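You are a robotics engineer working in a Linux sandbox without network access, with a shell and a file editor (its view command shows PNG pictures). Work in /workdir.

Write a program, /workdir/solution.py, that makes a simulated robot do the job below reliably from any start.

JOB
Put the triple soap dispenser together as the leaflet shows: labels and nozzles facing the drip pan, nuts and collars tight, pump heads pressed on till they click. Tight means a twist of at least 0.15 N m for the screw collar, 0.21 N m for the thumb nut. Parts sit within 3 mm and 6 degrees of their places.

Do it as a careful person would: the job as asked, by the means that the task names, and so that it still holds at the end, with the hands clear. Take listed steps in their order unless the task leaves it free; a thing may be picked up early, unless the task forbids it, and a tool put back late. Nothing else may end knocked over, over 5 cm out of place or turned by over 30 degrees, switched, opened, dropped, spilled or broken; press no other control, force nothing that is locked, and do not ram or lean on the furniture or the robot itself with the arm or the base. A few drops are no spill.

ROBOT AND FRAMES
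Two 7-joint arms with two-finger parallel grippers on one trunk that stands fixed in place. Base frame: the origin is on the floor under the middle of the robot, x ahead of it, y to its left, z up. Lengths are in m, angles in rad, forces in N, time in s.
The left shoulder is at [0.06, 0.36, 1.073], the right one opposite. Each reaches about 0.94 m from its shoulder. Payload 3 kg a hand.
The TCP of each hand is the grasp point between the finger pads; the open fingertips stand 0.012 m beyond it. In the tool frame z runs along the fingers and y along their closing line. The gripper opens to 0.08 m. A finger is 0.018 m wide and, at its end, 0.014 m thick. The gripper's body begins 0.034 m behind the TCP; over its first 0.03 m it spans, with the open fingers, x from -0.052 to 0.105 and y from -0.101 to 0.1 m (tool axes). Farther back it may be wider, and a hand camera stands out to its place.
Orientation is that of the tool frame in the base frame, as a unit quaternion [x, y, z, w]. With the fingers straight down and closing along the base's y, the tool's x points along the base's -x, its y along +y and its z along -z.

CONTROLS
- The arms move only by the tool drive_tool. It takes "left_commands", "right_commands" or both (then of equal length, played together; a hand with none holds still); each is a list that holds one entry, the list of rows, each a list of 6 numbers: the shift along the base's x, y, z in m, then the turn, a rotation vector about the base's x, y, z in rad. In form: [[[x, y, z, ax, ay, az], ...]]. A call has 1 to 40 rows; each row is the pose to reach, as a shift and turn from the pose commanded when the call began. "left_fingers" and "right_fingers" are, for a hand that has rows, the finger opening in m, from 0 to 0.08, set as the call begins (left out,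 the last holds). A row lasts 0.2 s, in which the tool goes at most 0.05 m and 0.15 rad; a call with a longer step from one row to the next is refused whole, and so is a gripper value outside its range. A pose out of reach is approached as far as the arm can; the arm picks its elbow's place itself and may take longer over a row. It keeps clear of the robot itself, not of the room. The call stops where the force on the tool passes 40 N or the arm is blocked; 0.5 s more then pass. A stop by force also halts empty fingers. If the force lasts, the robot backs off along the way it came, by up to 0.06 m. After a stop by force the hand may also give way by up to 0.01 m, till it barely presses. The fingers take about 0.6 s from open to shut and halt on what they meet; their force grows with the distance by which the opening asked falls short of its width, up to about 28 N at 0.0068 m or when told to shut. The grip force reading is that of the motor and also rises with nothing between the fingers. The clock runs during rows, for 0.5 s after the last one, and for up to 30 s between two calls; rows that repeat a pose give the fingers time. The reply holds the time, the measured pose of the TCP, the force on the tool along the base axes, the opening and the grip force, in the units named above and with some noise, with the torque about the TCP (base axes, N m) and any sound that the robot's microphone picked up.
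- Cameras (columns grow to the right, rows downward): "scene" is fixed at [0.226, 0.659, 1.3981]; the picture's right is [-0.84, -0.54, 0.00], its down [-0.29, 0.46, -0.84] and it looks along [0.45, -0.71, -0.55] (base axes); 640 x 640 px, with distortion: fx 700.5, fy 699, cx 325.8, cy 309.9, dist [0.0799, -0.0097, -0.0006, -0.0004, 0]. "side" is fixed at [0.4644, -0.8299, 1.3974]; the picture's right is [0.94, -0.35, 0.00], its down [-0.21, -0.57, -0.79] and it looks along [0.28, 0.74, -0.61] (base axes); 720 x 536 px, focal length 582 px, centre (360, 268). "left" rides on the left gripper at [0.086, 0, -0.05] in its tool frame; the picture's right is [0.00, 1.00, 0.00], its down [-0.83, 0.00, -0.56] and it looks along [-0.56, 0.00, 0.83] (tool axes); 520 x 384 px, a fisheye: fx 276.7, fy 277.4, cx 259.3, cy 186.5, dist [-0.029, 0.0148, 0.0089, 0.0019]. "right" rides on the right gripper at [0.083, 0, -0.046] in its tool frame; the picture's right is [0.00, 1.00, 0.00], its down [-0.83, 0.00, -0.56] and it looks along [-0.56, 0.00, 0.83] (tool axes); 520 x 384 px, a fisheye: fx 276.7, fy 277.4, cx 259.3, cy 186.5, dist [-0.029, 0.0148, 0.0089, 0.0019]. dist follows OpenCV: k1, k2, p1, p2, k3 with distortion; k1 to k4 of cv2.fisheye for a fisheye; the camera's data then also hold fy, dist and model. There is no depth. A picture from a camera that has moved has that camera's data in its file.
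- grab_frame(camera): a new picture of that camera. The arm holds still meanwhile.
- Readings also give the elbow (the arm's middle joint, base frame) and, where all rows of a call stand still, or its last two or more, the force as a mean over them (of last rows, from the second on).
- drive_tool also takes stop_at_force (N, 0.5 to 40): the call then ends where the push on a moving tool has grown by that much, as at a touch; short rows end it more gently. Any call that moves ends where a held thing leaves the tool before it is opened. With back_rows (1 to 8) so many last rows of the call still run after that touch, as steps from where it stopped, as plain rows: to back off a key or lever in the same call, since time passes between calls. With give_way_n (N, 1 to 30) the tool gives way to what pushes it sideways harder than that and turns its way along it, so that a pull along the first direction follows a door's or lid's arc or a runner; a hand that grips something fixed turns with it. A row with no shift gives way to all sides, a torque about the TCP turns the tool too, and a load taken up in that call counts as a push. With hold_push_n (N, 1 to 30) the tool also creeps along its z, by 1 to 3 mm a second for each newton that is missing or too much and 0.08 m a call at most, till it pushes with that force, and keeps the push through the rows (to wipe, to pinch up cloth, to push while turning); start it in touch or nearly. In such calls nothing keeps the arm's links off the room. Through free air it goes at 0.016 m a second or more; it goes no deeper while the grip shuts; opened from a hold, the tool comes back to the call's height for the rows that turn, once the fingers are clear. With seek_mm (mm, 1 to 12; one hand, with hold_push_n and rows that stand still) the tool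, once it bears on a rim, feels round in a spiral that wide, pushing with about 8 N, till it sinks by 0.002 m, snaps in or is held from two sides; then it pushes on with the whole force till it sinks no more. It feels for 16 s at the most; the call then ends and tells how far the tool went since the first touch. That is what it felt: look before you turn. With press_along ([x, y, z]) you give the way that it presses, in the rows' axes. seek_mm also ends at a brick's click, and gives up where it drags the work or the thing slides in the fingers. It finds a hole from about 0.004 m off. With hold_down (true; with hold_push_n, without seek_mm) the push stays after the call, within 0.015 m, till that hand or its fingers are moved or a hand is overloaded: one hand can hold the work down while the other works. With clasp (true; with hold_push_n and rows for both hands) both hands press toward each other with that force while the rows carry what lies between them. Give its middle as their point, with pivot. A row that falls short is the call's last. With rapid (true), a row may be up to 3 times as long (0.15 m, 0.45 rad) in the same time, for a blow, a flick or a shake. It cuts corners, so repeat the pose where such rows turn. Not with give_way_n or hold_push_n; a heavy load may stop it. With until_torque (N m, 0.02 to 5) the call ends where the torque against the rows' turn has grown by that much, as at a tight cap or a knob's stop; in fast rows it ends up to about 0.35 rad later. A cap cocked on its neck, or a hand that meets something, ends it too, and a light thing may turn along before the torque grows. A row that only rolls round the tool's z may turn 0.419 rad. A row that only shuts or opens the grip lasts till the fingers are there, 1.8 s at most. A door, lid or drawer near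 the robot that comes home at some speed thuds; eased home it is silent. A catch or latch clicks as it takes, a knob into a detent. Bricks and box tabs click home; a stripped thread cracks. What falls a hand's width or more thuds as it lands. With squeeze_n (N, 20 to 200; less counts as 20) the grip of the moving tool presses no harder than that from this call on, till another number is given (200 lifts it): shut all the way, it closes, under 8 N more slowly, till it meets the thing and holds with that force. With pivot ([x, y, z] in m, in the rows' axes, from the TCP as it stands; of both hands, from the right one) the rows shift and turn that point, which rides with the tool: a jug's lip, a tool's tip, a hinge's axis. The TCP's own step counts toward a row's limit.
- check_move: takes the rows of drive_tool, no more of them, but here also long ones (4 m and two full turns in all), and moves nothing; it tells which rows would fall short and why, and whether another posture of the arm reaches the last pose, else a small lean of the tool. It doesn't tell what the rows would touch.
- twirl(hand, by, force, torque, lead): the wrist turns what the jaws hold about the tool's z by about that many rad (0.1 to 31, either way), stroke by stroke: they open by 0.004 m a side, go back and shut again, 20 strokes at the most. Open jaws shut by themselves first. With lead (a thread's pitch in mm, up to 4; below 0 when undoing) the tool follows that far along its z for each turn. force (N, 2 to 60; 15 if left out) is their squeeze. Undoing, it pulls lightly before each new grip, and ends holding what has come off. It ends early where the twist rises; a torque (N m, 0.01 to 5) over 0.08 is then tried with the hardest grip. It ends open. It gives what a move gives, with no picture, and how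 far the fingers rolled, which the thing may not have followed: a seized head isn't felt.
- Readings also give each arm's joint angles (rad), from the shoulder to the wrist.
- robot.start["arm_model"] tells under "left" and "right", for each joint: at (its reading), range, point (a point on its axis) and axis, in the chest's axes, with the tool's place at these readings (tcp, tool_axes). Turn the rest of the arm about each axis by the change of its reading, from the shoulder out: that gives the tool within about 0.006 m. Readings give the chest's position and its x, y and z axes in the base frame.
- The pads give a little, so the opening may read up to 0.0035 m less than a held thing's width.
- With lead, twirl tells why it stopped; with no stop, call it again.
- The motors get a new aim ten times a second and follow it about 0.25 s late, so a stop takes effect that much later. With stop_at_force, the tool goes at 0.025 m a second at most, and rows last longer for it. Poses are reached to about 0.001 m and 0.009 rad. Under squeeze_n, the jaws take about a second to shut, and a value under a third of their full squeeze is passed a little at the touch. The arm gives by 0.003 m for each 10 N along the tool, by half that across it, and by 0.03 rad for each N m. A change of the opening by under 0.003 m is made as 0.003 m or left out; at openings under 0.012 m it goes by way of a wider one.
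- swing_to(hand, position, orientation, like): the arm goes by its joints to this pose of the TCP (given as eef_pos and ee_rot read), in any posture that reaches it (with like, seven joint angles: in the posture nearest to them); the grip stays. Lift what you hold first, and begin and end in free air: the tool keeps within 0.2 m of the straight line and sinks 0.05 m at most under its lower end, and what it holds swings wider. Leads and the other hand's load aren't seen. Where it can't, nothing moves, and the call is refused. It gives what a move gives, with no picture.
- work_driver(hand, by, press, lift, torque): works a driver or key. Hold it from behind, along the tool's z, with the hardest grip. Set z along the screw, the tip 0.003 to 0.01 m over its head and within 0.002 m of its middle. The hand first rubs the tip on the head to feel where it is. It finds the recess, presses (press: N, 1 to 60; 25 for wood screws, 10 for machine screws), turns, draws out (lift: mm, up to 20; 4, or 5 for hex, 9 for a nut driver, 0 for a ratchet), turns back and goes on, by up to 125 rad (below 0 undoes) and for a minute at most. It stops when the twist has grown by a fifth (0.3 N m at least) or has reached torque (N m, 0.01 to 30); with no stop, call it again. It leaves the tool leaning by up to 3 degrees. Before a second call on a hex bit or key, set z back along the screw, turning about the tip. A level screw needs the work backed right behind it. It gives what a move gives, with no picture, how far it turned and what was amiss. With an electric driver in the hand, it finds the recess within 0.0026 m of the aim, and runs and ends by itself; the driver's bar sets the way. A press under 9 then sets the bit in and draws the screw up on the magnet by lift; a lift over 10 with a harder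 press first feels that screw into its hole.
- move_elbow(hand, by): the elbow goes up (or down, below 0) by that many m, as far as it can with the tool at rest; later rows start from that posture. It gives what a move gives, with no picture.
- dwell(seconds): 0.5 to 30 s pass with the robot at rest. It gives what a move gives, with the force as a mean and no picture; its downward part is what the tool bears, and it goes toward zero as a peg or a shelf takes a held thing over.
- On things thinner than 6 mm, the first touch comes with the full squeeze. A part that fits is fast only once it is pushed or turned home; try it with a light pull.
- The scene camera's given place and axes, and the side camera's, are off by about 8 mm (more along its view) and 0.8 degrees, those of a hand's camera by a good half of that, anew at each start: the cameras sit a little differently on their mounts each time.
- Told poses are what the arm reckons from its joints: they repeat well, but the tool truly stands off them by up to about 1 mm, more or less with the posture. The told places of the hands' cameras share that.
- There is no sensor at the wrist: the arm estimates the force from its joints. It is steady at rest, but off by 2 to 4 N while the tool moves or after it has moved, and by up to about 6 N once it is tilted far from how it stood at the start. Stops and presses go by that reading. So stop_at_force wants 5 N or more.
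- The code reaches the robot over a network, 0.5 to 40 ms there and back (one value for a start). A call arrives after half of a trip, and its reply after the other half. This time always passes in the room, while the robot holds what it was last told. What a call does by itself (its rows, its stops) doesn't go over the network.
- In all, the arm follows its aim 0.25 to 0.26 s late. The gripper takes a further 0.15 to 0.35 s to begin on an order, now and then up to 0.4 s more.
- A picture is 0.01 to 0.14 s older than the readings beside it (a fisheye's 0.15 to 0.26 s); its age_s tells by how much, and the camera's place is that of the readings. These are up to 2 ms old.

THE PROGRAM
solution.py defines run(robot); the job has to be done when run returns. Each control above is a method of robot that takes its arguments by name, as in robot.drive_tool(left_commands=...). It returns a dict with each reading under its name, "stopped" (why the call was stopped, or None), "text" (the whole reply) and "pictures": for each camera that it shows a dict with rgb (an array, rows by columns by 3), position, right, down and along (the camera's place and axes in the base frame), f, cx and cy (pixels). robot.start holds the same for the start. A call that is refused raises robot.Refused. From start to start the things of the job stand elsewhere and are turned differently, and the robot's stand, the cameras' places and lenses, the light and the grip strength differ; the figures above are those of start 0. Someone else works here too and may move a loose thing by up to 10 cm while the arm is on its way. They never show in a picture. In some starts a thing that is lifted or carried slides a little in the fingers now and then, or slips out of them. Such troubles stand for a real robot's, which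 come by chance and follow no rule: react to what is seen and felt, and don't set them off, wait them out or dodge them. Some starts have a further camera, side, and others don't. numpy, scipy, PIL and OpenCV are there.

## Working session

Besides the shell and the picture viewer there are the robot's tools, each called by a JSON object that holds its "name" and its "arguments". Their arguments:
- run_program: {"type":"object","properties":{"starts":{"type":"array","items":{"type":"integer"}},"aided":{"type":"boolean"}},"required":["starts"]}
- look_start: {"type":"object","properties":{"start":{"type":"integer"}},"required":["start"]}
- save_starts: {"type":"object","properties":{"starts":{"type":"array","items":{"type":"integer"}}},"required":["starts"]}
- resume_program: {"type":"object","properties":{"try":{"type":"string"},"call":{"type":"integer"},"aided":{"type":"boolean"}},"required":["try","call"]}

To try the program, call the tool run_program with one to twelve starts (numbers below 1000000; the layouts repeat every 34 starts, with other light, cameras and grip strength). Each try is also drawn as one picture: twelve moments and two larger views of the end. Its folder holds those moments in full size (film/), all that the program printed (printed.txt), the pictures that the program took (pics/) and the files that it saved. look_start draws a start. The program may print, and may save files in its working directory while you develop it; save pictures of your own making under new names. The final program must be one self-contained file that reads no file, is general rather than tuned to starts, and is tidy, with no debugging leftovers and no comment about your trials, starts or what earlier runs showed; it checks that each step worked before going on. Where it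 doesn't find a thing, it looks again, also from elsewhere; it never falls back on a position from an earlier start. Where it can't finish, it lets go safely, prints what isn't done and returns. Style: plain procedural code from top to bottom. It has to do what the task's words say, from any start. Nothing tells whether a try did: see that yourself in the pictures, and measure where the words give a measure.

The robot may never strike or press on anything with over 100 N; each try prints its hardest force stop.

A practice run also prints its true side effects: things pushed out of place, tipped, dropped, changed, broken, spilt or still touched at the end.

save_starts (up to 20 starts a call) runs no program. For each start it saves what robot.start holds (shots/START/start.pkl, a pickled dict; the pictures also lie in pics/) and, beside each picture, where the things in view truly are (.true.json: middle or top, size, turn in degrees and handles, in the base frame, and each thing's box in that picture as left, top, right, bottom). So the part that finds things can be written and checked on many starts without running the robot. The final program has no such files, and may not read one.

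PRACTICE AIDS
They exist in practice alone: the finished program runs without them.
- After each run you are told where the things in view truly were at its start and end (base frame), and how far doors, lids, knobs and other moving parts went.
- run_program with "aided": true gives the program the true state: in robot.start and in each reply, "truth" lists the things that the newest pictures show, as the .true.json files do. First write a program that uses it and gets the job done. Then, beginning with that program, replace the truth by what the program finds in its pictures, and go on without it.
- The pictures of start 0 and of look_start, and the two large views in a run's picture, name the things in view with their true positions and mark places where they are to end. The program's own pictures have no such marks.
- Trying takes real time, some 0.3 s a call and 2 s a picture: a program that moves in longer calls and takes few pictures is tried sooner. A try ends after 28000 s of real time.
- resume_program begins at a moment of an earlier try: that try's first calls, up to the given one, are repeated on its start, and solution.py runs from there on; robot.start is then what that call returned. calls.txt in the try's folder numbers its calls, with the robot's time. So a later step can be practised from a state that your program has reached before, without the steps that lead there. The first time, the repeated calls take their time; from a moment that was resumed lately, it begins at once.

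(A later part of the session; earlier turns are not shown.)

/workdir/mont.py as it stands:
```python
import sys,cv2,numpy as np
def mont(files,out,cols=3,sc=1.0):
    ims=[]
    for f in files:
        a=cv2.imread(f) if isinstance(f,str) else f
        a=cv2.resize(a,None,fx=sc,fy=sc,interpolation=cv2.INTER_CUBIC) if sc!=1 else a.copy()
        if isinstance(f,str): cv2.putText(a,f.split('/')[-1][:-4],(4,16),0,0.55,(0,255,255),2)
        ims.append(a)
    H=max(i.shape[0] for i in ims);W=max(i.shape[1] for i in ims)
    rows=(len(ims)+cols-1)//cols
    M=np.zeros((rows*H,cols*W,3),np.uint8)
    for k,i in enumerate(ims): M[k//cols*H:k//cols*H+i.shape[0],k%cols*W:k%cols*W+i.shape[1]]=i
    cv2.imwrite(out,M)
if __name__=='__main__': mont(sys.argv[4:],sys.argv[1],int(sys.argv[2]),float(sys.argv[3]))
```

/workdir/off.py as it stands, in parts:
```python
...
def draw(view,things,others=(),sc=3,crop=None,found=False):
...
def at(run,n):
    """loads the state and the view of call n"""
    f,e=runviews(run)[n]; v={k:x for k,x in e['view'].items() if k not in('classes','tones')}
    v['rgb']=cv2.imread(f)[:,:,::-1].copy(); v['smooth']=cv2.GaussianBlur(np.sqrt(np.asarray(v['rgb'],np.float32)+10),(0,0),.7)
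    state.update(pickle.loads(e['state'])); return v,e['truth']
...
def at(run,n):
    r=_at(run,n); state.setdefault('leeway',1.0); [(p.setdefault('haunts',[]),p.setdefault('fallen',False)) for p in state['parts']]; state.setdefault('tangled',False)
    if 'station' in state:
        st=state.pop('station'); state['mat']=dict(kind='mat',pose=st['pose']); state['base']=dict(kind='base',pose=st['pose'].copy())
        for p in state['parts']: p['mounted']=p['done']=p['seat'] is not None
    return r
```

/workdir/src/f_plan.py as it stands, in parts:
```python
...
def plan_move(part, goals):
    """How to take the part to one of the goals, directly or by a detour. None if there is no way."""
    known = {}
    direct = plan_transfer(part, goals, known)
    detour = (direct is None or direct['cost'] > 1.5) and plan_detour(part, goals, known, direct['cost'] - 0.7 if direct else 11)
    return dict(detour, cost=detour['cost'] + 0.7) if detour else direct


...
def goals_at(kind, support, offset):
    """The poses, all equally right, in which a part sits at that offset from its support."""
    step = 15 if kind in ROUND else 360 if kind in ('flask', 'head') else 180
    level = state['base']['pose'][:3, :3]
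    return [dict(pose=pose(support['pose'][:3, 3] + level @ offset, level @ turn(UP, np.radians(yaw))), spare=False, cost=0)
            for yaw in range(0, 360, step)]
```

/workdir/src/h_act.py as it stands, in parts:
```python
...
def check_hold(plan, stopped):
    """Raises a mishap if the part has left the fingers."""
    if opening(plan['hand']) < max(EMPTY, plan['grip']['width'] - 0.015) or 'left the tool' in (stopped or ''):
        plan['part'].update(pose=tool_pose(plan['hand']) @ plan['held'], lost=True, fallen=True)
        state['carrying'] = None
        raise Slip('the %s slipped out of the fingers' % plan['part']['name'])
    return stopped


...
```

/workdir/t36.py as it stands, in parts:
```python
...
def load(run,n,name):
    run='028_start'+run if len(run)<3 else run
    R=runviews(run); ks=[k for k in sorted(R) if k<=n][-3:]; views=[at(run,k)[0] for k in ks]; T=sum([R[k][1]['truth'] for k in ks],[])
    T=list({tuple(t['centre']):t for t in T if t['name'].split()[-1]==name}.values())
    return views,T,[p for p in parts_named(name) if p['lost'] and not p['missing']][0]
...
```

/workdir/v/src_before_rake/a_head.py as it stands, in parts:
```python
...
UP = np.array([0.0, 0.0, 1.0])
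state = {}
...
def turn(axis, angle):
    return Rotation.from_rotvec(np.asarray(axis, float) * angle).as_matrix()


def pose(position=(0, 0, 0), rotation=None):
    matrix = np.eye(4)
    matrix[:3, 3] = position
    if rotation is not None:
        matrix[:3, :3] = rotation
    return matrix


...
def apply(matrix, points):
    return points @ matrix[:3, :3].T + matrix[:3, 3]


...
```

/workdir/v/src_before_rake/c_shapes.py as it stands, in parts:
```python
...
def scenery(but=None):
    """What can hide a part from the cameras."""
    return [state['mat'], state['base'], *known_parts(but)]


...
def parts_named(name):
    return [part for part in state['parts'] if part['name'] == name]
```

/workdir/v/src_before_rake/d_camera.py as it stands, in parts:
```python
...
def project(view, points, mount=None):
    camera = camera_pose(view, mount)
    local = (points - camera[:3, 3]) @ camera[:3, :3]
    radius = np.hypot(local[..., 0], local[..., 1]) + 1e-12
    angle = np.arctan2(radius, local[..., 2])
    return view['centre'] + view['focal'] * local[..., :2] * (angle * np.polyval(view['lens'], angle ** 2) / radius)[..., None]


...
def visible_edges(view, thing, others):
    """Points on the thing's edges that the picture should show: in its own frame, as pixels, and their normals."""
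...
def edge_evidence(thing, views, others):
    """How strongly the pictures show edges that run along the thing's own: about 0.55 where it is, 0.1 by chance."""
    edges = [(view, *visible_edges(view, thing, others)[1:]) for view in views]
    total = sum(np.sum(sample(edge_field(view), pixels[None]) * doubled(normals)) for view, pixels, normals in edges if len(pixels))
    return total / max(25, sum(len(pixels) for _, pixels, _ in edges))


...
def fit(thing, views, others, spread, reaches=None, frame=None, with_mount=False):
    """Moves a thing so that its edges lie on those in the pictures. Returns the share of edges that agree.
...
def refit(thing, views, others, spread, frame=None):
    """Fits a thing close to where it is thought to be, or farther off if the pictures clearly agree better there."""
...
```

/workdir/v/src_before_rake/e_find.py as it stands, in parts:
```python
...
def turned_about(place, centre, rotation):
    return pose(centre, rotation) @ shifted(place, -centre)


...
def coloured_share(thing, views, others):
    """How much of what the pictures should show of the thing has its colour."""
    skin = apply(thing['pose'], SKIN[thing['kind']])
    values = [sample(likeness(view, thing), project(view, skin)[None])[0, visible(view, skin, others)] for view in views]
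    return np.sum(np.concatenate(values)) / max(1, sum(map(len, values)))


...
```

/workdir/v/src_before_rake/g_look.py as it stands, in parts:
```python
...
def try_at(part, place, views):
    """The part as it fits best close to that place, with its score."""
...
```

```bash
cd /workdir; cat t44.py; cat > t53.py <<'EOF'
from off import *
run=sys.argv[1]; out=[]
for n in map(int,sys.argv[2].split(',')):
    v,_=at(run,n); plan=state['carrying']; things=[p for p in state['parts'] if not p['lost'] and p['kind'] in('pump','collar','head')and (p['mounted'] or p['done'])]
    if plan: things=[dict(plan['part'],pose=v['tool']@plan['held'])]+things
    c=project(v,(v['tool']@np.array([0,0,.02,1]))[:3]) if len(sys.argv)<4 else project(v,np.array(eval(sys.argv[3])))
    a=draw(v,things,sc=3); a=cv2.getRectSubPix(a,(500,500),(float(round(c[0]*3)),float(round(c[1]*3)))); cv2.putText(a,str(n),(5,20),0,.7,(0,255,255),2); out.append(a)
while len(out)%3: out.append(0*out[0])
cv2.imwrite('v/o.png',np.vstack([np.hstack(out[i:i+3]) for i in range(0,len(out),3)]))
EOF
python - <<'EOF'
import pickle
print([e['n'] for e in pickle.load(open('/workdir/runs/032_start102/views.pkl','rb')) if 735<e['n']<1075])
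EOF
python t53.py 032_start102 746,752,768,775,888,898 "(.765,-.029,.895)"
```

```text
from off import *
run=sys.argv[1]; R=runviews(run); ns=[k for k in sorted(R) if int(sys.argv[2])<=k<=int(sys.argv[3])]; print(ns)
ims=[cv2.imread(R[k][0]) for k in ns][:8]; ims+=[0*ims[0]]*(-len(ims)%4)
cv2.imwrite('v/o.png',np.vstack([np.hstack(ims[i:i+4]) for i in range(0,len(ims),4)]))
[741, 747, 752, 757, 761, 768, 775, 784, 790, 795, 800, 806, 811, 814, 817, 820, 823, 827, 830, 835, 841, 846, 852, 855, 858, 861, 865, 868, 876, 880, 888, 898, 910, 919, 927, 939, 945, 951, 957, 962, 967, 973, 978, 983, 987, 994, 1004, 1010, 1015, 1029, 1035, 1040, 1045, 1049, 1060, 1065, 1071]Traceback (most recent call last):
  File "/workdir/t53.py", line 4, in <module>
    v,_=at(run,n); plan=state['carrying']; things=[p for p in state['parts'] if not p['lost'] and p['kind'] in('pump','collar','head')and (p['mounted'] or p['done'])]
        ~~^^^^^^^
  File "/workdir/off.py", line 57, in at
    r=_at(run,n); state.setdefault('leeway',1.0); [(p.setdefault('haunts',[]),p.setdefault('fallen',False)) for p in state['parts']]; state.setdefault('tangled',False)
  File "/workdir/off.py", line 50, in at
    f,e=runviews(run)[n]; v={k:x for k,x in e['view'].items() if k not in('classes','tones')}
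        ~~~~~~~~~~~~~^^^
KeyError: 746
```

View /workdir/v/o.png

```text
The path /workdir/v/o.png does not exist. Please provide a valid path.
```

```bash
cd /workdir; python t53.py 032_start102 747,752,768,775,790,795 "(.765,-.029,.895)"
```

```text
(no output)
```

View /workdir/v/o.png

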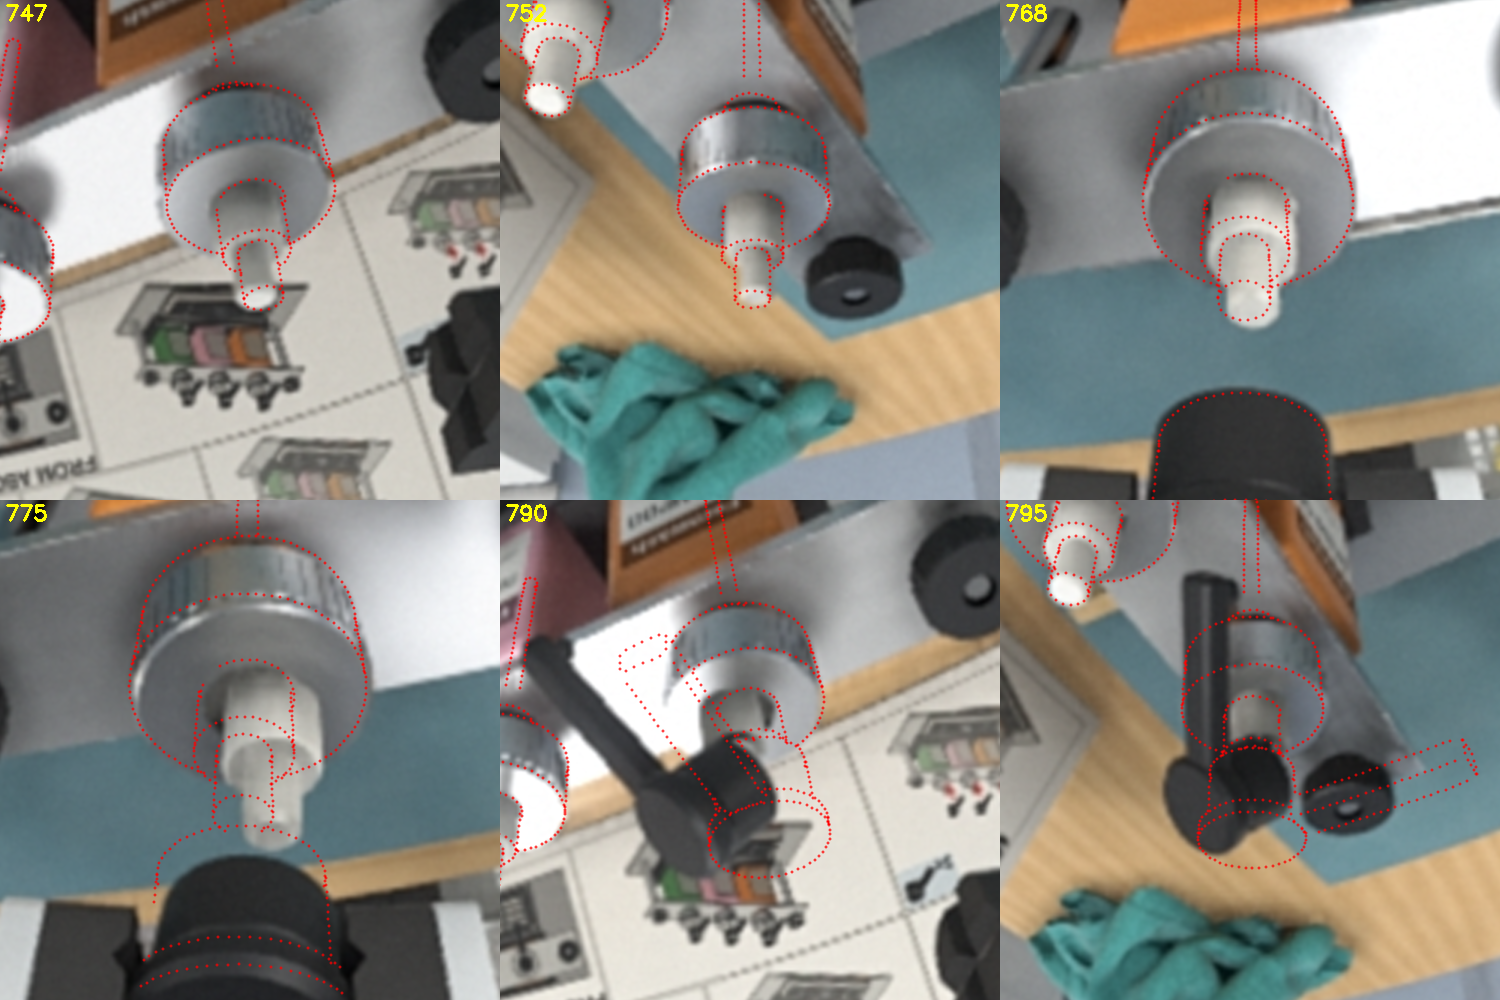

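```bash
cd /workdir; cat > t54.py <<'EOF'
import glob,re,sys
kind=sys.argv[1]
for f in sorted(sum((glob.glob(f'runs/{r}_start*/log.txt') for r in sys.argv[2:]),[])):
    out=[];cur=None
    for l in open(f):
        w=l.split()
        if w[2]=='PLAN':
            cur=None
            if w[3]==kind and 'seat' in w:
                v=re.findall(r'\[(.*?)\]',l); z=float(v[1].split()[2])
                import math
                cur=[f"{w[4][0]}{w[-1][2:5]}/{round(math.degrees(math.acos(-z)))}"]; out.append(cur)
        elif cur is not None:
            if w[2]=='lowered': cur.append('L%.1f'%float(w[4]))
            elif w[2]=='sought': cur.append('S'+','.join('%.0f'%float(x) for x in re.findall(r'\[(.*?)\]',l)[0].split()))
            elif w[2]=='STOP' and '40 N' in l: cur.append('F40')
            elif w[2]=='MISHAP': cur.append('!'+w[-2][:4])
            elif w[2]=='press': cur.append('P'+w[3][0])
    print(f.split('/')[1][-3:],' | '.join(' '.join(c) for c in out))
EOF
python t54.py head 029 032
```

```text
t41 r062/0 !the | r062/12 L3.0 PT | r062/12 L3.1 PT | r062/12 L3.2 PT
t42 r062/0 L0.2 PT | r062/12 L0.2 PT | r062/30 L2.0 PT
t44 r008/0 L-0.0 PT | r023/0 L1.1 PT | r062/12 L0.6 PT
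t45 
t47 r008/0 L0.6 PT | r062/12 L3.0 PT | r062/12 L0.5 PT
t48 r023/12 L-0.6 PT | r062/12 L2.7 PT | r062/30 L6.0 S-1,-1,-3 PT
t49 r023/12 L2.0 PT | r008/12 L0.4 PT | r062/45 L0.9 PT
t50 l023/0 L0.1 PT | r062/18 L0.6 PT | r023/24 !fell L0.4 | r023/24 L2.2 PT
t51 r008/0 L-0.8 PT | r062/12 L0.4 PT | r008/12 L0.2 PT
t58 r023/12 L1.5 PT | r023/0 L-0.3 PT | r023/0 L3.0 PT
t60 r008/0 L0.4 PT | r062/12 L1.2 PT | r062/45 L4.8 S3,1,-6 L-1.8 PT
t67 r008/0 L4.5 S0,1,-1 PT | r062/12 L0.1 PT | r062/12 L0.4 PT
102 r023/0 L6.6 F40 S-0,0,6 L2.6 !it | r062/0 L23.1 S3,-5,22 L19.7 S2,-4,18 S2,-1,18 L21.6 S-1,-4,20 L21.1 S-0,3,20 L20.5 S4,3,16 S5,10,-19 !its L3.6 !it | r062/12 L7.5 S-3,-0,0 PT | r023/12 !the !the !the !the !the !the !the !the !the !the !the !the !the !the !the !the !the !the !the !the
105 r023/0 L0.2 PT | r062/12 L1.1 PT | r062/12 L1.7 PT
107 r008/0 L1.1 PT | r062/12 L0.3 PT | r062/12 L2.5 PT
108 r062/18 L7.2 S-1,-3,1 PT | l008/35 L1.1 PT | r023/0 L1.8 PT
111 r062/12 L1.6 F40 PT | r062/12 L0.4 PT | r062/12 L4.9 S-0,-3,-4 PF !gone PF !gone PF !gone PF !gone PF !gone | r023/0 L2.8 PT
120 r008/0 !the | r062/12 L0.4 PT | r062/12 L0.9 PT !the !the | r062/57 !fell | r062/57 !the | r062/57 L-0.4 PT
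121 r008/12 !the | l023/0 L4.9 S-2,-1,-2 PT | r062/12 L0.2 PT | r062/12 L9.3 S0,-2,-1 !fell PT
125 r008/0 L7.0 S-0,1,0 PT | r062/0 L0.5 PT | r062/12 L2.5 PT
129 r062/18 L6.6 S-0,-2,-1 PT | r062/0 L0.1 PT | r062/12 L3.5 PT
130 r062/12 L0.3 PT | r062/12 L1.1 PT | r023/0 L1.1 PT
132 r023/0 L1.7 PT | r062/12 L-0.2 PT | r023/12 L-0.3 PT
133 r062/0 !the | r062/12 L1.9 PT | r062/12 L1.5 PT | r062/12 L1.7 PT
```

```bash
cd /workdir; cat > t55.py <<'EOF'
from off import *
import re
KINDS=sys.argv[1]
for d in sorted(sum((glob.glob(f'runs/{r}_start*') for r in sys.argv[2:]),[])):
    run=d.split('/')[1]; L=[l.split() for l in open(d+'/log.txt')]; raw=open(d+'/log.txt').readlines()
    seat=False
    for i,w in enumerate(L):
        if w[2]=='PLAN': seat=w[3]==KINDS and 'seat' in w; first=True
        if seat and first and w[2]=='held':
            first=False; n=int(w[0]); low=next((x for x in L[i:i+3] if x[2]=='lowered'),None)
            if not low: continue
            v,_=at(run,n); plan=state['carrying']; part=dict(plan['part'],pose=v['tool']@plan['held'])
            goal=plan['goal']['pose']
            sup=min((p for p in state['parts'] if p['done'] and p['kind']=='pump'),key=lambda p:np.linalg.norm((p['pose']-goal)[:2,3]))
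            t=dict(sup); others=[x for x in scenery(sup) if x.get('number')!=part['number']]+[part]
            share=fit(t,[v],others,(.0015,.0015,.0002,.002,.002,.001),(3,2,1.5))
            top=np.array([0,0,.03]); d_=apply(t['pose'],top)-apply(sup['pose'],top)
            print(run[-3:],n,'L%5.1f'%float(low[4]),'share %.2f'%share,len(visible_edges(v,t,others)[0]),(1000*v['tool'][:3,:3].T@d_).round(1),'|%.1f|'%(1000*np.linalg.norm(d_[:2])),'*'*(float(low[4])>4))
EOF
python t55.py head 029 032
```

```text
t41 773 L  3.0 share 0.61 44 [ 0.  -0.5 -0. ] |0.5| 
t41 820 L  3.1 share 0.64 44 [-1.3  1.1  0.2] |1.8| 
t41 867 L  3.2 share 0.64 44 [-0.9  0.3  0.2] |0.9| 
t42 743 L  0.2 share 0.77 43 [ 0.1 -0.2 -0. ] |0.2| 
t42 791 L  0.2 share 0.82 45 [-0.9 -0.6  0.2] |1.1| 
t42 841 L  2.0 share 0.55 49 [ 0.4  0.9 -0.2] |1.0| 
t44 740 L -0.0 share 0.77 47 [ 0.3  0.9 -0. ] |0.9| 
t44 794 L  1.1 share 0.46 41 [0.1 0.4 0. ] |0.4| 
t44 842 L  0.6 share 0.66 44 [ 0.4  0.9 -0.1] |1.0| 
t47 681 L  0.6 share 0.59 34 [ 0.2 -0.   0. ] |0.2| 
t47 734 L  3.0 share 0.76 42 [ 0.  -0.7 -0. ] |0.7| 
t47 782 L  0.5 share 0.74 42 [-0.4  0.8  0.1] |0.9| 
t48 922 L -0.6 share 0.71 38 [-0.3  0.9 -0.1] |0.9| 
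t48 976 L  2.7 share 0.66 44 [-0.1 -1.5 -0. ] |1.5| 
t48 1025 L  6.0 share 0.60 48 [-0.2 -0.4  0.1] |0.5| *
t49 722 L  2.0 share 0.65 43 [ 0.1  0.4 -0. ] |0.4| 
t49 776 L  0.4 share 0.54 39 [-1.2  0.5  0.2] |1.3| 
t49 825 L  0.9 share 0.60 17 [ 0.1 -1.   0.1] |1.0| 
t50 681 L  0.1 share 0.83 42 [ 0.9  0.7 -0. ] |1.1| 
t50 733 L  0.6 share 0.69 42 [ 0.5  0.  -0.1] |0.5| 
t50 790 L  0.4 share 0.00 0 [0. 0. 0.] |0.0| 
t50 832 L  2.2 share 0.65 46 [-0.3 -0.6  0.1] |0.7| 
t51 695 L -0.8 share 0.42 38 [ 0.5 -0.6  0. ] |0.8| 
t51 749 L  0.4 share 0.70 46 [ 0.2 -1.1 -0.1] |1.1| 
t51 797 L  0.2 share 0.70 40 [ 0.2  0.8 -0. ] |0.8| 
t58 724 L  1.5 share 0.50 44 [-0.6 -0.2  0.1] |0.7| 
t58 800 L -0.3 share 0.76 41 [ 0.1  1.  -0. ] |1.0| 
t58 871 L  3.0 share 0.24 8 [-0.1  0.2 -0. ] |0.2| 
t60 767 L  0.4 share 0.53 38 [-1.   1.1 -0. ] |1.4| 
t60 820 L  1.2 share 0.30 46 [ 0.5 -1.  -0.1] |1.1| 
t60 869 L  4.8 share 0.28 8 [0.1 0.6 0.1] |0.6| *
t67 693 L  4.5 share 0.66 29 [ 0.  -0.1  0. ] |0.1| *
t67 763 L  0.1 share 0.66 41 [-0.3 -0.3  0. ] |0.4| 
t67 810 L  0.4 share 0.71 41 [-0.1 -0.1 -0. ] |0.1| 
102 768 L  6.6 share 0.58 45 [-1.   1.3 -0.1] |1.6| *
102 888 L 23.1 share 0.23 44 [1.1 0.6 0. ] |1.2| *
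102 994 L  7.5 share 0.21 47 [-0.3 -0.1  0. ] |0.3| *
105 706 L  0.2 share 0.00 0 [0. 0. 0.] |0.0| 
105 753 L  1.1 share 0.74 46 [ 0.9 -0.  -0.2] |0.9| 
105 801 L  1.7 share 0.67 46 [ 0.8 -1.2 -0.2] |1.4| 
107 666 L  1.1 share 0.64 47 [1.2 0.7 0. ] |1.4| 
107 721 L  0.3 share 0.64 44 [ 0.7  0.9 -0.1] |1.2| 
107 769 L  2.5 share 0.27 44 [-0.3 -0.3  0.1] |0.4| 
108 727 L  7.2 share 0.70 47 [ 1.7  0.1 -0.5] |1.8| *
108 795 L  1.1 share 0.48 42 [ 0.3  0.6 -0.2] |0.8| 
108 868 L  1.8 share 0.71 42 [0.6 0.3 0. ] |0.7| 
111 683 L  1.6 share 0.79 47 [-1.1  0.6  0.2] |1.3| 
111 733 L  0.4 share 0.65 46 [-0.8 -0.3  0.1] |0.9| 
111 781 L  4.9 share 0.68 47 [-0.3  1.4  0.1] |1.4| *
111 980 L  2.8 share 0.79 42 [-0.3  1.  -0. ] |1.0| 
120 720 L  0.4 share 0.72 43 [ 0.5  1.  -0.1] |1.1| 
120 773 L  0.9 share 0.62 47 [ 1.   0.5 -0.2] |1.1| 
120 977 L -0.4 share 0.04 3 [0.1 0.5 0.2] |0.5| 
121 764 L  4.9 share 0.68 44 [ 0.1  1.1 -0. ] |1.1| *
121 830 L  0.2 share 0.67 45 [ 0.9  1.1 -0.2] |1.5| 
121 884 L  9.3 share 0.70 44 [ 0.3  1.  -0.1] |1.0| *
125 732 L  7.0 share 0.58 33 [-0.3  0.5 -0. ] |0.6| *
125 801 L  0.5 share 0.71 41 [ 1.1 -0.9  0. ] |1.5| 
125 849 L  2.5 share 0.38 42 [-1.1  0.2  0.2] |1.1| 
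129 720 L  6.6 share 0.53 47 [ 0.6 -0.1 -0.2] |0.6| *
129 789 L  0.1 share 0.64 42 [ 0.5  0.4 -0. ] |0.7| 
129 837 L  3.5 share 0.26 47 [ 1.3 -0.2 -0.3] |1.3| 
130 645 L  0.3 share 0.66 47 [ 0.2 -0.5 -0. ] |0.5| 
130 698 L  1.1 share 0.64 47 [ 0.2 -0.7 -0. ] |0.7| 
130 768 L  1.1 share 0.70 43 [ 0.1  1.6 -0. ] |1.6| 
132 723 L  1.7 share 0.79 42 [ 1.2 -0.3  0. ] |1.2| 
132 770 L -0.2 share 0.24 46 [-0.6 -0.8  0.1] |1.0| 
132 818 L -0.3 share 0.66 44 [-1.1  1.6  0.2] |1.9| 
133 703 L  1.9 share 0.58 48 [ 1.3  0.6 -0.2] |1.5| 
133 756 L  1.5 share 0.55 47 [-0.5  1.2  0.1] |1.3| 
133 804 L  1.7 share 0.57 47 [-0.1  0.1 -0. ] |0.2| 
```

```bash
cd /workdir; python t54.py head 021 022 023 024 025 028 031 | grep -o "[rl]0[0-9]*/[0-9]* L[0-9.]* \(F40 \)\?S[^|]*" | cut -c1-110; echo; grep -h -A1 "40 N (the" runs/02[1-9]_*/log.txt runs/03*/log.txt | grep -v "STOP\|^--" | awk '{print $3,$4}' | sort | uniq -c; awk '$1>=780 && $1<=1015' runs/032_start111/log.txt | grep -v "base 0" | cut -c1-150
```

```text
r062/12 L6.7 S-1,0,0 P-

      6 MISHAP stopped
      1 MISHAP the
      5 PLAN shampoo
      1 press True
      1 sought head
781 t1672 held head 0.49 [0.456 -0.216 -0.456] [0.176 -0.802 -0.537]  0.0627
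783 t1675 lowered head 4.87 True [0.0000 0.0000]
784 t1675 HEARD drive_tool heard: snap stops so far: 1, the hardest at 40 N stopped in 
784 t1675 STOP drive_tool stopped in row 3 (right hand): it sank and bears again, or is held from two sides; the commanded pose is now the measured on
784 t1689 sought head [-0.5 -3.0 -4.0]
802 t1711 confirm head 0.62 0.92 0.42 [-0.3 -0.6 -3.4] 
817 t1732 press False 2.01
834 t1753 confirm head 0.72 0.91 0.45 [-0.2 -0.8 -4.8] 
834 t1753 home head False 1.20
834 t1753 MISHAP the head has not gone home
849 t1774 press False 0.71
866 t1796 confirm head 0.70 0.90 0.46 [0.1 0.6 -5.0] 
866 t1796 home head False 1.00
866 t1796 MISHAP the head has not gone home
882 t1818 press False 0.39
899 t1839 confirm head 0.64 0.90 0.44 [0.3 -0.3 -4.7] 
899 t1839 home head False 1.34
899 t1839 MISHAP the head has not gone home
915 t1861 press False 0.72
932 t1882 confirm head 0.71 0.90 0.47 [-0.2 -0.5 -4.7] 
932 t1882 home head False 1.27
932 t1882 MISHAP the head has not gone home
947 t1903 press False 0.84
964 t1925 confirm head 0.69 0.90 0.46 [0.7 0.5 -4.6] 
964 t1925 home head False 1.44
964 t1925 MISHAP the head has not gone home
964 t1925 PLAN head right 0.01252 seat [0.011 -0.005 -1.000 0.766 -0.071 0.911] [0.000 -0.000 -1.000 0.766 -0.070 0.915] 0.0233
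969 t1932 confirm head 0.64 0.91 0.44 [-0.182 -0.191 -0.040] 
973 t1936 confirm head 0.50 0.97 0.38 [-0.065 0.069 0.004] 
974 t1938 gripped head 0.0224 0.0233 33.60 [-0.2 -1.0 1.4]
975 t1938 HEARD drive_tool heard: pop stops so far: 1, the hardest at 40 N
980 t1943 held head 0.52 [0.124 0.033 -0.483] [-0.023 -0.988 -0.011]  0.0224
982 t1946 lowered head 2.79 True [0.0000 0.0000]
986 t1950 confirm head 0.75 0.92 0.44 [-0.745 0.725 0.002] 
991 t1958 HEARD drive_tool heard: snap stops so far: 1, the hardest at 40 N
994 t1963 press True 5.36
1011 t1984 confirm head 0.69 0.91 0.42 [0.178 -0.601 1.032] 
1011 t1984 home head True 1.03Traceback (most recent call last):
  File "/workdir/t54.py", line 7, in <module>
    if w[2]=='PLAN':
       ~^^^
IndexError: list index out of range
```

```bash
cd /workdir; for d in runs/029_* runs/032_*; do grep -B4 "slipped out" $d/log.txt | grep "gripped\|left the tool\|slipped" | cut -c1-110 | sed "s/^/${d: -3} /; s/STOP drive_tool stopped//; s/: the held.*//"; done; echo; awk '$1>=670 && $1<=1010' runs/032_start120/log.txt | grep -v "base 0\|confirm" | cut -c1-150
```

```text
t42 193 t337 gripped body wash 0.0251 0.0255 30.10 [-0.8 0.9 1.6]
t42 194 t337  in row 3 (right hand)
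t42 194 t338 MISHAP the body wash slipped out of the fingers
t44 265 t431 gripped shampoo 0.0256 0.0255 23.40 [2.3 -1.7 -0.3]
t44 267 t432  in row 6 (left hand)
t44 267 t434 MISHAP the shampoo slipped out of the fingers
t45 557 t1257 gripped collar 0.0353 0.0353 36.10 [-1.6 -0.4 -1.5]
t45 560 t1259  in row 8 (left hand)
t45 560 t1261 MISHAP the collar slipped out of the fingers
t48 432 t1000 gripped pump 0.0127 0.0135 44.60 [0.3 -0.5 1.4]
t48 435 t1003  in row 5 (right hand)
t48 435 t1004 MISHAP the pump slipped out of the fingers
t48 609 t1360 gripped pump 0.0124 0.0135 44.30 [-0.8 1.1 1.8]
t48 611 t1361  in row 1 (left hand)
t48 611 t1361 MISHAP the pump slipped out of the fingers
t58 193 t329 gripped conditioner 0.0254 0.0255 39.20 [-1.2 -1.4 -0.8]
t58 194 t329  in row 3 (left hand)
t58 194 t330 MISHAP the conditioner slipped out of the fingers
102 275 t452 gripped bar 0.0434 0.0438 38.00 [0.4 1.5 1.6]
102 277 t453  in row 4 (right hand)
102 277 t454 MISHAP the bar slipped out of the fingers
102 1051 t2230 gripped head 0.0224 0.0233 37.90 [0.900 -0.400 0.900]
102 1054 t2232  in row 11 (right hand)
102 1054 t2235 MISHAP the head slipped out of the fingers
120 683 t1516 gripped head 0.0081 0.0084 28.20 [-0.100 0.500 0.800]
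120 686 t1518  in row 8 (right hand)
120 686 t1520 MISHAP the head slipped out of the fingers
121 213 t354 gripped conditioner 0.0245 0.0255 22.50 [-1.4 1.3 3.0]
121 217 t360  in row 15 (left hand)
121 217 t364 MISHAP the conditioner slipped out of the fingers
121 703 t1546 gripped head 0.0084 0.0084 22.80 [-2.2 -0.7 0.4]
121 706 t1549  in row 1 (right hand)
121 706 t1550 MISHAP the head slipped out of the fingers

670 t1494 home collar True 0.56
670 t1494 PLAN head right 0.91 seat [0.000 0.000 -1.000 0.619 -0.297 0.768] [0.000 0.000 -1.000 0.724 0.070 0.920] 0.0084
683 t1516 gripped head 0.0081 0.0084 28.20 [-0.100 0.500 0.800]
686 t1518 HEARD drive_tool heard: thud stopped in row 8 (right hand): the held thing le
686 t1518 STOP drive_tool stopped in row 8 (right hand): the held thing left the tool; the commanded pose is now the measured one
686 t1520 MISHAP the head slipped out of the fingers
703 t1542 found head 0.53 
703 t1542 PLAN head right 1.10 seat [0.031 0.300 -0.954 0.720 -0.292 0.770] [0.000 0.208 -0.978 0.744 0.069 0.922] 0.0628
714 t1581 gripped head 0.0629 0.0628 28.20 [0.0 1.6 0.9]
720 t1588 held head 0.62 [0.536 -0.342 0.554] [0.1 -2.5 0.1]  0.0629
722 t1591 lowered head 0.36 True [0.0000 0.0000]
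734 t1609 HEARD drive_tool heard: snap
737 t1614 press True 6.03
754 t1636 home head True 0.30
754 t1636 PLAN head right 1.14 seat [-0.094 0.185 -0.978 0.824 -0.290 0.764] [0.000 0.208 -0.978 0.744 -0.000 0.916] 0.0628
767 t1668 gripped head 0.0629 0.0628 28.10 [0.2 0.0 1.5]
773 t1675 held head 0.57 [-0.050 -0.057 -0.023] [0.002 -0.357 -0.152]  0.0629
775 t1678 lowered head 0.88 True [0.0000 0.0000]
784 t1689 HEARD drive_tool heard: snap
787 t1694 press True 6.04
804 t1716 home head True 0.30
804 t1716 MISHAP there is no way to move the head
820 t1744 found head 0.46 
820 t1744 MISHAP there is no way to move the head
839 t1797 found head 0.47 
839 t1797 PLAN head right 6.89 spare [0.431 -0.305 -0.849 0.647 -0.174 0.768] [0.432 -0.304 -0.849 0.613 -0.021 0.767] 0.0195
851 t1844 gripped head 0.02 0.0195 27.70 [1.5 0.9 0.7]
858 t1852 held head 0.48 [0.119 -0.037 -0.166] [-0.051 -0.389 -0.256]  0.02
860 t1855 lowered head 0.26 True [0.0000 0.0000]
864 t1859 PLAN head left 3.75 spare [0.119 0.061 -0.991 0.606 -0.005 0.772] [0.041 0.127 -0.991 0.595 -0.123 0.772] 0.0628
879 t1912 gripped head 0.0205 0.0628 28.00 [-0.1 -0.9 9.5]
880 t1914 MISHAP the fingers did not close on the head
897 t1940 found head 0.55 
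897 t1940 PLAN head left 4.00 spare [0.149 0.051 -0.988 0.592 0.009 0.771] [-0.141 0.069 -0.988 0.609 0.198 0.771] 0.0628
907 t1986 gripped head 0.0627 0.0628 27.40 [-1.2 1.5 1.9]
914 t1998 held head 0.42 [-1.4 0.1 -1.0] [-0.6 0.4 2.6]  0.0627
916 t2001 lowered head 0.00327 True [0.0000 0.0000]
920 t2005 PLAN head right 2.48 seat [0.457 0.102 -0.884 0.603 0.197 0.774] [-0.074 0.835 -0.545 0.745 -0.085 0.923] 0.0628
928 t2026 SHORT right [-11.7 -72.2 121.7] 0.33 0.60 1.42 [2.861, -1.37, -1.583, 1.808, -1.803, 1.407, -1.3] t: 2025.7 left_eef_pos: [0.4501, 0.5001, 1
928 t2026 MISHAP the arm fell short
929 t2027 PLAN head right 2.48 seat [0.457 0.102 -0.884 0.604 0.197 0.774] [-0.074 0.835 -0.545 0.746 -0.085 0.923] 0.0628
942 t2059 gripped head 0 0.0628 19.60 [0.7 1.3 -0.4]
942 t2059 MISHAP the fingers did not close on the head
959 t2078 found head 0.51 
959 t2078 PLAN head right 2.90 seat [0.235 0.411 -0.881 0.647 0.184 0.772] [-0.074 0.835 -0.545 0.746 -0.081 0.921] 0.0628
970 t2114 gripped head 0.0627 0.0628 28.50 [0.100 -0.200 0.100]
977 t2125 held head 0.61 [0.9 0.6 3.5] [0.6 0.4 -2.7]  0.0627
979 t2128 lowered head -0.41 True [0.0000 0.0000]
989 t2142 HEARD drive_tool heard: snap
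992 t2147 press True 6.03
1009 t2169 home head True 0.41
```

```bash
cd /workdir; grep -h HEARD runs/029_*/log.txt runs/032_*/log.txt | awk '{print $4,$6}' | sort | uniq -c; grep -h " press \(True\|False\)" runs/029_*/log.txt runs/032_*/log.txt | awk '{printf "%s%.1f ", substr($4,1,1),$5}'; echo; grep -h " home " runs/032_*/log.txt | awk '{a[$4]=a[$4] sprintf(" %s%.1f",substr($5,1,1),$6)} END{for(k in a) print k a[k]}'; grep -h SHORT runs/032*/log.txt | cut -c1-130; awk '$1>=80 && $1<=125' runs/032_start121/log.txt | cut -c1-150;  awk '$1>=620 && $1<=700' runs/032_start133/log.txt | cut -c1-150
```

```text
      2 drive_tool pop
     69 drive_tool snap
      5 drive_tool thud
T6.1 T6.4 T6.5 T5.8 T6.0 T6.3 T6.2 T6.4 T6.1 T6.3 T6.3 T6.2 T6.4 T5.9 T3.4 T6.0 T6.1 T6.0 T5.9 T6.2 T6.1 T5.7 T5.9 T5.9 T6.1 T5.6 T5.0 T5.8 T6.4 T5.8 T3.9 T5.7 T5.7 T5.4 T5.8 T5.9 T5.4 T6.5 T6.2 T6.3 T6.3 T7.0 T6.4 T5.9 T5.7 F2.0 F0.7 F0.4 F0.7 F0.8 T5.4 T6.0 T6.0 T6.0 T6.1 T5.8 T5.9 T6.1 T6.1 T6.2 T4.8 T6.0 T6.5 T6.2 T6.0 T5.9 T6.1 T6.1 T5.5 T6.0 T6.0 T5.8 
nut T0.0 T0.1 T0.2 T0.2 T0.0 T0.5 T0.1 T0.1 T0.4 T-0.1 T0.2 T0.2 T0.3 T0.4 T-0.0 T0.1 T0.2 T-0.0 T-0.0 T0.3 T-0.0 T0.2 T0.1 T0.5
head T1.1 T0.1 T-0.1 T0.2 T0.7 T0.4 T0.4 T0.3 T0.3 T0.0 T0.4 T0.2 F1.2 F1.0 F1.3 F1.3 F1.4 T1.0 T0.3 T0.3 T0.4 T0.7 T0.7 T0.5 T0.9 T0.1 T0.3 T0.2 T0.2 T0.9 T0.3 T0.2 T0.1 T-0.0 T0.4 T0.2 T0.2 T0.3 T0.7
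collar T1.1 T1.0 T0.5 T0.3 T1.2 T1.1 T1.1 T0.6 T0.8 T1.1 T0.9 T0.5 T1.4 T0.7 T0.5 T0.4 T0.6 T0.6 T0.9 T0.8 T1.3 T0.8 T0.6 T0.6 T1.1 T0.6 T0.6 T1.0 T0.8 T0.5 T1.6 T1.4 T0.5 T1.4 T0.8 T0.7
928 t2026 SHORT right [-11.7 -72.2 121.7] 0.33 0.60 1.42 [2.861, -1.37, -1.583, 1.808, -1.803, 1.407, -1.3] t: 2025.7 left_eef_pos
893 t1863 SHORT right [23.0 -20.7 -3.1] 0.63 0.65 1.83 [2.857, -1.384, -1.553, 1.241, -1.363, 1.583, -1.546] t: 1862.7 left_eef_po
83 t167 base 0.69 [0.014 0.238 -0.010] 0.0905 [0.766 0.051 0.750]
83 t167 PLAN pan left 1.349e-05 seat [0.000 0.000 -1.000 0.582 0.150 0.769] [0.000 0.000 -1.000 0.681 0.051 0.781] 0.0023
88 t178 confirm pan 0.45 0.19 0.36 [-16.0 3.6 -0.7] 
92 t182 confirm pan 0.44 0.33 0.36 [-1.1 -0.0 1.3] 
94 t185 gripped pan 0 0.0023 18.60 [0.800 0.200 0.400]
94 t185 MISHAP the fingers did not close on the pan
111 t206 found pan 0.77 
111 t206 PLAN pan left 0.20 seat [0.000 0.000 -1.000 0.612 0.188 0.769] [0.000 0.000 -1.000 0.681 0.026 0.781] 0.0023
116 t217 confirm pan 0.79 1.00 0.70 [0.071 -0.566 -0.046] 
120 t222 confirm pan 0.72 1.00 0.55 [0.314 0.001 -0.107] 
121 t224 gripped pan 0.0024 0.0023 23.50 [-1.5 1.2 -0.3]
627 t1450 base 0.75 [-0.054 -0.107 -0.020] -0.02491 [0.765 -0.050 0.749]
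627 t1450 confirm collar 0.66 0.97 0.39 [-0.207 0.989 0.662] 
627 t1450 home collar True 0.66
627 t1450 PLAN head right 0.81 seat [0.030 0.094 -0.995 0.721 -0.340 0.765] [0.000 -0.000 -1.000 0.745 0.021 0.917] 0.0628
635 t1466 confirm head 0.59 0.77 0.46 [-0.004 0.339 -0.429] 
637 t1469 MISHAP the fingers met something on their way to the head
654 t1490 base 0.71 [0.721 0.466 0.001] 0.14 [0.765 -0.049 0.750]
670 t1512 found head 0.46 
670 t1512 found head 0.89 
687 t1539 found head 0.84 
687 t1539 PLAN head right 0.97 seat [-0.016 0.212 -0.977 0.631 -0.340 0.766] [-0.001 0.208 -0.978 0.745 0.021 0.917] 0.0628
692 t1552 confirm head 0.59 0.85 0.43 [0.135 -0.267 -0.085] 
696 t1556 confirm head 0.42 0.96 0.28 [-0.200 0.538 0.142] 
697 t1558 gripped head 0.0628 0.0628 27.70 [0.1 1.5 1.9]
```

```bash
cd /workdir; cat > t56.py <<'EOF'
from off import *
run=sys.argv[1]; ns=list(map(int,sys.argv[2].split(',')))
views=[at(run,n)[0] for n in ns]
part=[p for p in state['parts'] if p['kind']=='head' and p['lost']][0]
place=part['pose']; t0=time.time()
def perches(place):
    top=apply(place,np.array([0,0,.006]))
    return [turned_about(place,top,turn((np.cos(a),np.sin(a),0),tilt)@turn(UP,yaw)) @ pose((0,0,.003)) for tilt in (.45,.85) for a in np.radians(range(0,360,45)) for yaw in np.radians(range(0,360,20))]
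P=perches(place); others=scenery()
sc=[coloured_share(dict(part,pose=p),views,[]) for p in P]; print(time.time()-t0,np.sort(sc)[::-1][:10],np.median(sc))
R=[]
for i in np.argsort(sc)[::-1][:8]:
    t=try_at(part,P[i],views); R.append(t); print(i,t['score'],np.degrees(np.arccos(t['pose'][2,2])),t['pose'][:3,3])
print(time.time()-t0)
t=max(R,key=score_of)
cv2.imwrite('v/o.png',np.hstack([draw(v,[t],sc=3,crop=450) for v in views]))
EOF
python t56.py 032_start102 800,806,811
```

```text
0.7945952415466309 [0.8362 0.8307 0.8307 0.8282 0.8279 0.8279 0.8274 0.8253 0.8207 0.8184] 0.6657338
212 0.165914436691283 50.55789735690548 [ 0.7639 -0.0299  0.9049]
209 0.21894926533545303 53.58972882893287 [ 0.7643 -0.0302  0.905 ]
211 0.12493369986642473 49.275902804683085 [ 0.764  -0.0298  0.9048]
205 0.15905518241355723 50.2851402958675 [ 0.7642 -0.03    0.9053]
207 0.15817137590826438 50.481226242627024 [ 0.764  -0.03    0.9051]
210 0.18557203892658286 48.49963227471243 [ 0.7639 -0.0298  0.9049]
182 0.025719817172956724 47.76246494159754 [ 0.7635 -0.0277  0.905 ]
57 0.11583514067729979 24.384903225327662 [ 0.765  -0.0282  0.9043]
2.256298542022705
```

View /workdir/v/o.png

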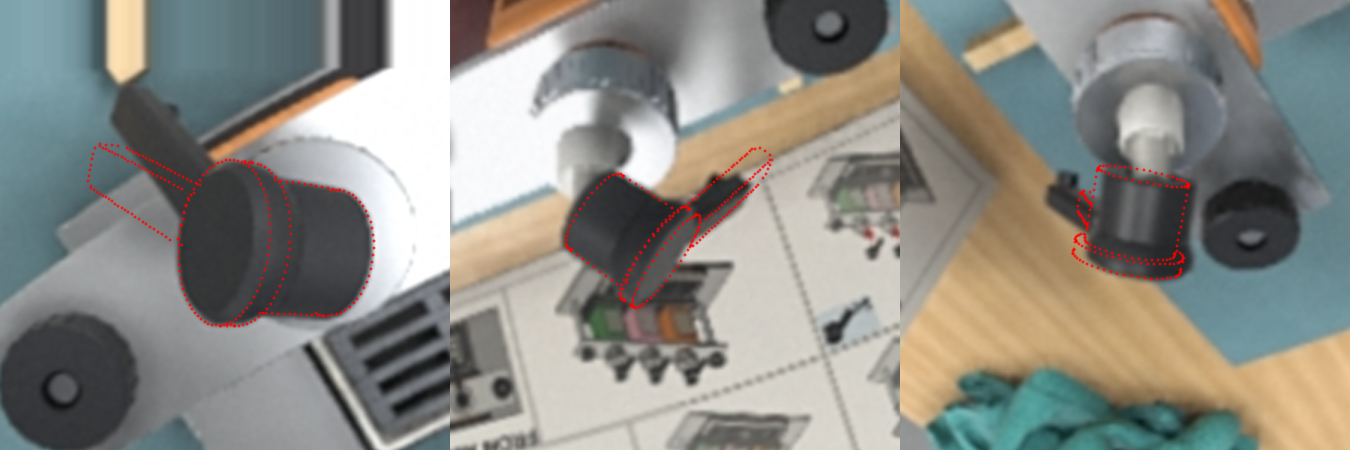

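```bash
cd /workdir; cat > t57.py <<'EOF'
from off import *
run=sys.argv[1]; out=[]
for n in map(int,sys.argv[2].split(',')):
    v,_=at(run,n); plan=state['carrying']; R=[]
    for ang in np.radians(range(-50,51,10)):
        part=dict(plan['part'],pose=v['tool']@pose(rotation=turn((0,1,0),ang))@plan['held'])
        share=refit(part,[v],[],(0.0015, 0.0006, 0.003, 0.012, 0.06, 0.03),v['tool'])
        ch=np.linalg.inv(v['tool'])@part['pose']@np.linalg.inv(plan['held'])
        R.append((share,part)); print(n,round(np.degrees(ang)),'%.2f'%share,'%.2f'%edge_evidence(part,[v],[]),'%.2f'%coloured_share(part,[v],[]),(1000*ch[:3,3]).round(1),np.degrees(Rotation.from_matrix(ch[:3,:3]).as_rotvec()).round(1))
    out.append(draw(v,[max(R,key=lambda r:r[0])[1]],sc=4,crop=600))
cv2.imwrite('v/o.png',np.hstack(out))
EOF
python t57.py 032_start102 768,775
```

```text
768 -50 0.42 0.29 0.95 [ 2.6 -0.2  9.1] [  0.3 -48.3   1. ]
768 -40 0.47 0.38 0.94 [ 2.5 -0.3  9.3] [  0.3 -40.1   1. ]
768 -30 0.37 0.36 0.92 [1.9 0.  9.8] [ -0.2 -38.8  -1.9]
768 -20 0.34 0.23 0.97 [ 1.2 -0.5  2.1] [  0.4 -13.4  -0.3]
768 -10 0.34 0.25 0.97 [ 1.7 -0.2  1.4] [  0.2 -10.5   0.4]
768 0 0.54 0.37 0.96 [ 0.7 -0.3 -0. ] [-0.3  1.9 -1.7]
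768 10 0.39 0.35 0.97 [ 0.3 -0.1 -0.6] [0.  9.2 0.4]
768 20 0.44 0.34 0.97 [ 0.4 -0.  -0.8] [ 0.2 11.8  1.6]
768 30 0.17 0.07 0.96 [0.1 0.1 0.7] [-0.1 29.3  0.1]
768 40 0.24 0.07 0.97 [-0.1  0.1  0.1] [-0.  40.3  0.1]
768 50 0.16 0.06 0.96 [-0.3  0.1  0.5] [-0.1 49.5  0.1]
775 -50 0.45 0.38 0.95 [0.9 0.5 5.2] [ -0.1 -49.8  -0.1]
775 -40 0.37 0.34 0.93 [0.9 0.5 5.1] [ -0.  -42.8  -0. ]
775 -30 0.33 0.18 0.99 [ 0.2 -0.2 -0.8] [  0.1 -28.1   0.2]
775 -20 0.64 0.46 0.96 [ 1.   0.1 -2.9] [ -1.  -16.6  -1.3]
775 -10 0.55 0.45 0.95 [-0.1  0.2 -3.4] [-0.9 -8.8 -0.7]
775 0 0.53 0.44 0.95 [-0.5  0.1 -3. ] [-0.9 -8.1 -0.3]
775 10 0.36 0.23 0.95 [-1.6  0.2 -3.2] [-0.2  2.3  0.2]
775 20 0.35 0.20 0.77 [0.4 0.8 8.2] [ 0.3 27.4 -1.1]
775 30 0.19 0.09 0.84 [-0.5  0.4  3.3] [-0.7 31.5  1.3]
775 40 0.19 0.13 0.90 [-0.1  0.1 -0.9] [-0.1 39.9  0.2]
775 50 0.11 0.03 0.86 [ 0.   0.1 -0.2] [-0.  49.2  0. ]
```

View /workdir/v/o.png

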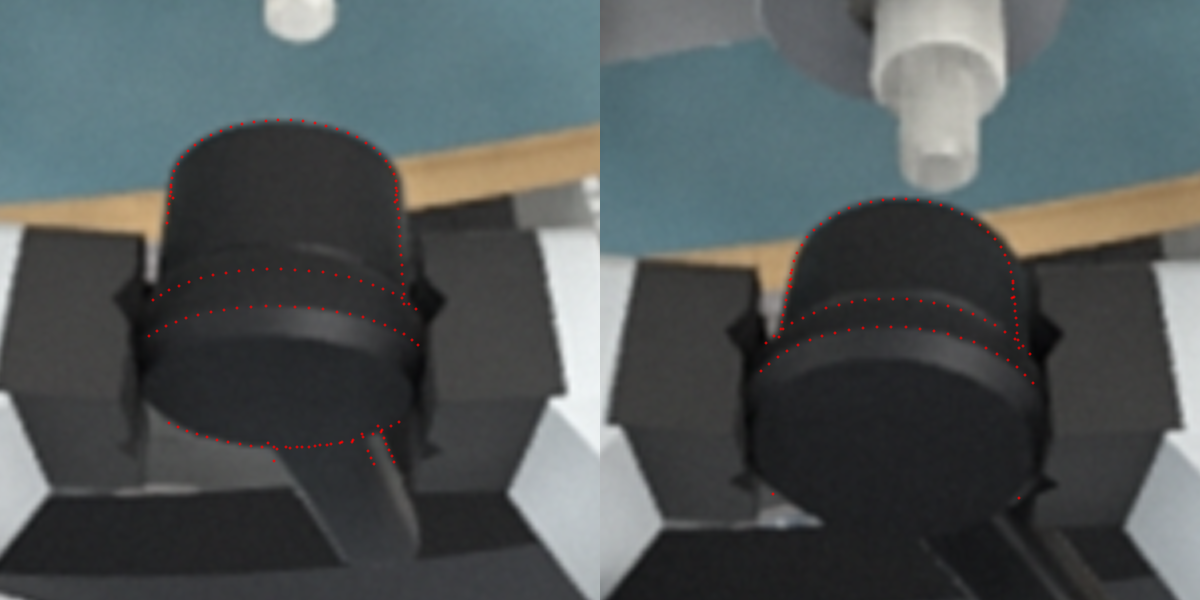

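```bash
cd /workdir; cat > t56.py <<'EOF'
from off import *
run=sys.argv[1]; ns=list(map(int,sys.argv[2].split(',')))
views=[at(run,n)[0] for n in ns]
part=[p for p in state['parts'] if p['kind']=='head' and p['lost']][0]
place=part['pose']; t0=time.time()
top=apply(place,np.array([0,0,.006]))
keys=[(tilt,a,yaw) for tilt in (.45,.85) for a in range(0,360,45) for yaw in range(-60,61,30)]
P=[turned_about(place,top,turn((np.cos(np.radians(a)),np.sin(np.radians(a)),0),tilt)@turn(UP,np.radians(yaw))) @ pose((0,0,.003)) for tilt,a,yaw in keys]
R=[try_at(part,p,views) for p in P]; print(time.time()-t0)
for i in np.argsort([-r['score'] for r in R])[:5]: print(keys[i],R[i]['score'],np.degrees(np.arccos(R[i]['pose'][2,2])),R[i]['pose'][:3,3])
t=max(R,key=score_of)
for k in range(3):
    t=max([t]+[try_at(part,t['pose']@pose(rotation=turn(UP,s)),views) for s in (0,.25,-.25,.5,-.5)],key=score_of); print(t['score'],(np.linalg.inv(place)@t['pose']).round(3)[:3].ravel())
cv2.imwrite('v/o.png',np.hstack([draw(v,[t],sc=3,crop=450) for v in views]))
t['lost']=False; part.update(t)
pump=min((p for p in parts_named('pump')),key=lambda p:np.linalg.norm((p['pose']-place)[:2,3]))
plan=plan_move(part,goals_at('head',pump,(0,0,.024))); print(plan and (plan['cost'],plan['hand'],plan['grip']['width'],plan['goal']['spare'],plan['pick']['tool'][:3,2]))
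EOF
python t56.py 032_start102 800,806,811
```

```text
17.11007857322693
(0.85, 135, -60) 0.16620903923702285 53.014461168833556 [ 0.7645 -0.0302  0.9049]
(0.85, 135, 0) 0.16300530967609686 53.108308074494865 [ 0.7644 -0.0302  0.9048]
(0.85, 135, -30) 0.1619815881037095 51.27170257921022 [ 0.7642 -0.03    0.905 ]
(0.45, 135, 60) 0.15090199795532033 23.498160355753754 [ 0.7628 -0.0298  0.9053]
(0.45, 90, 60) 0.14779621397449752 18.410456488161355 [ 0.7641 -0.0268  0.9026]
0.17165102820164532 [ 0.365  0.753  0.547 -0.001 -0.809 -0.034  0.587 -0.002  0.461 -0.657  0.597  0.004]
0.1732539888543072 [ 0.362  0.755  0.547 -0.001 -0.808 -0.038  0.587 -0.002  0.464 -0.654  0.597  0.004]
0.17717746421302163 [ 0.511  0.666  0.543 -0.001 -0.797  0.131  0.589 -0.002  0.321 -0.734  0.598  0.004]
(np.float64(1.8471192328368313), 'left', 0.0233, False, array([-0.1828, -0.8   , -0.5714]))
```

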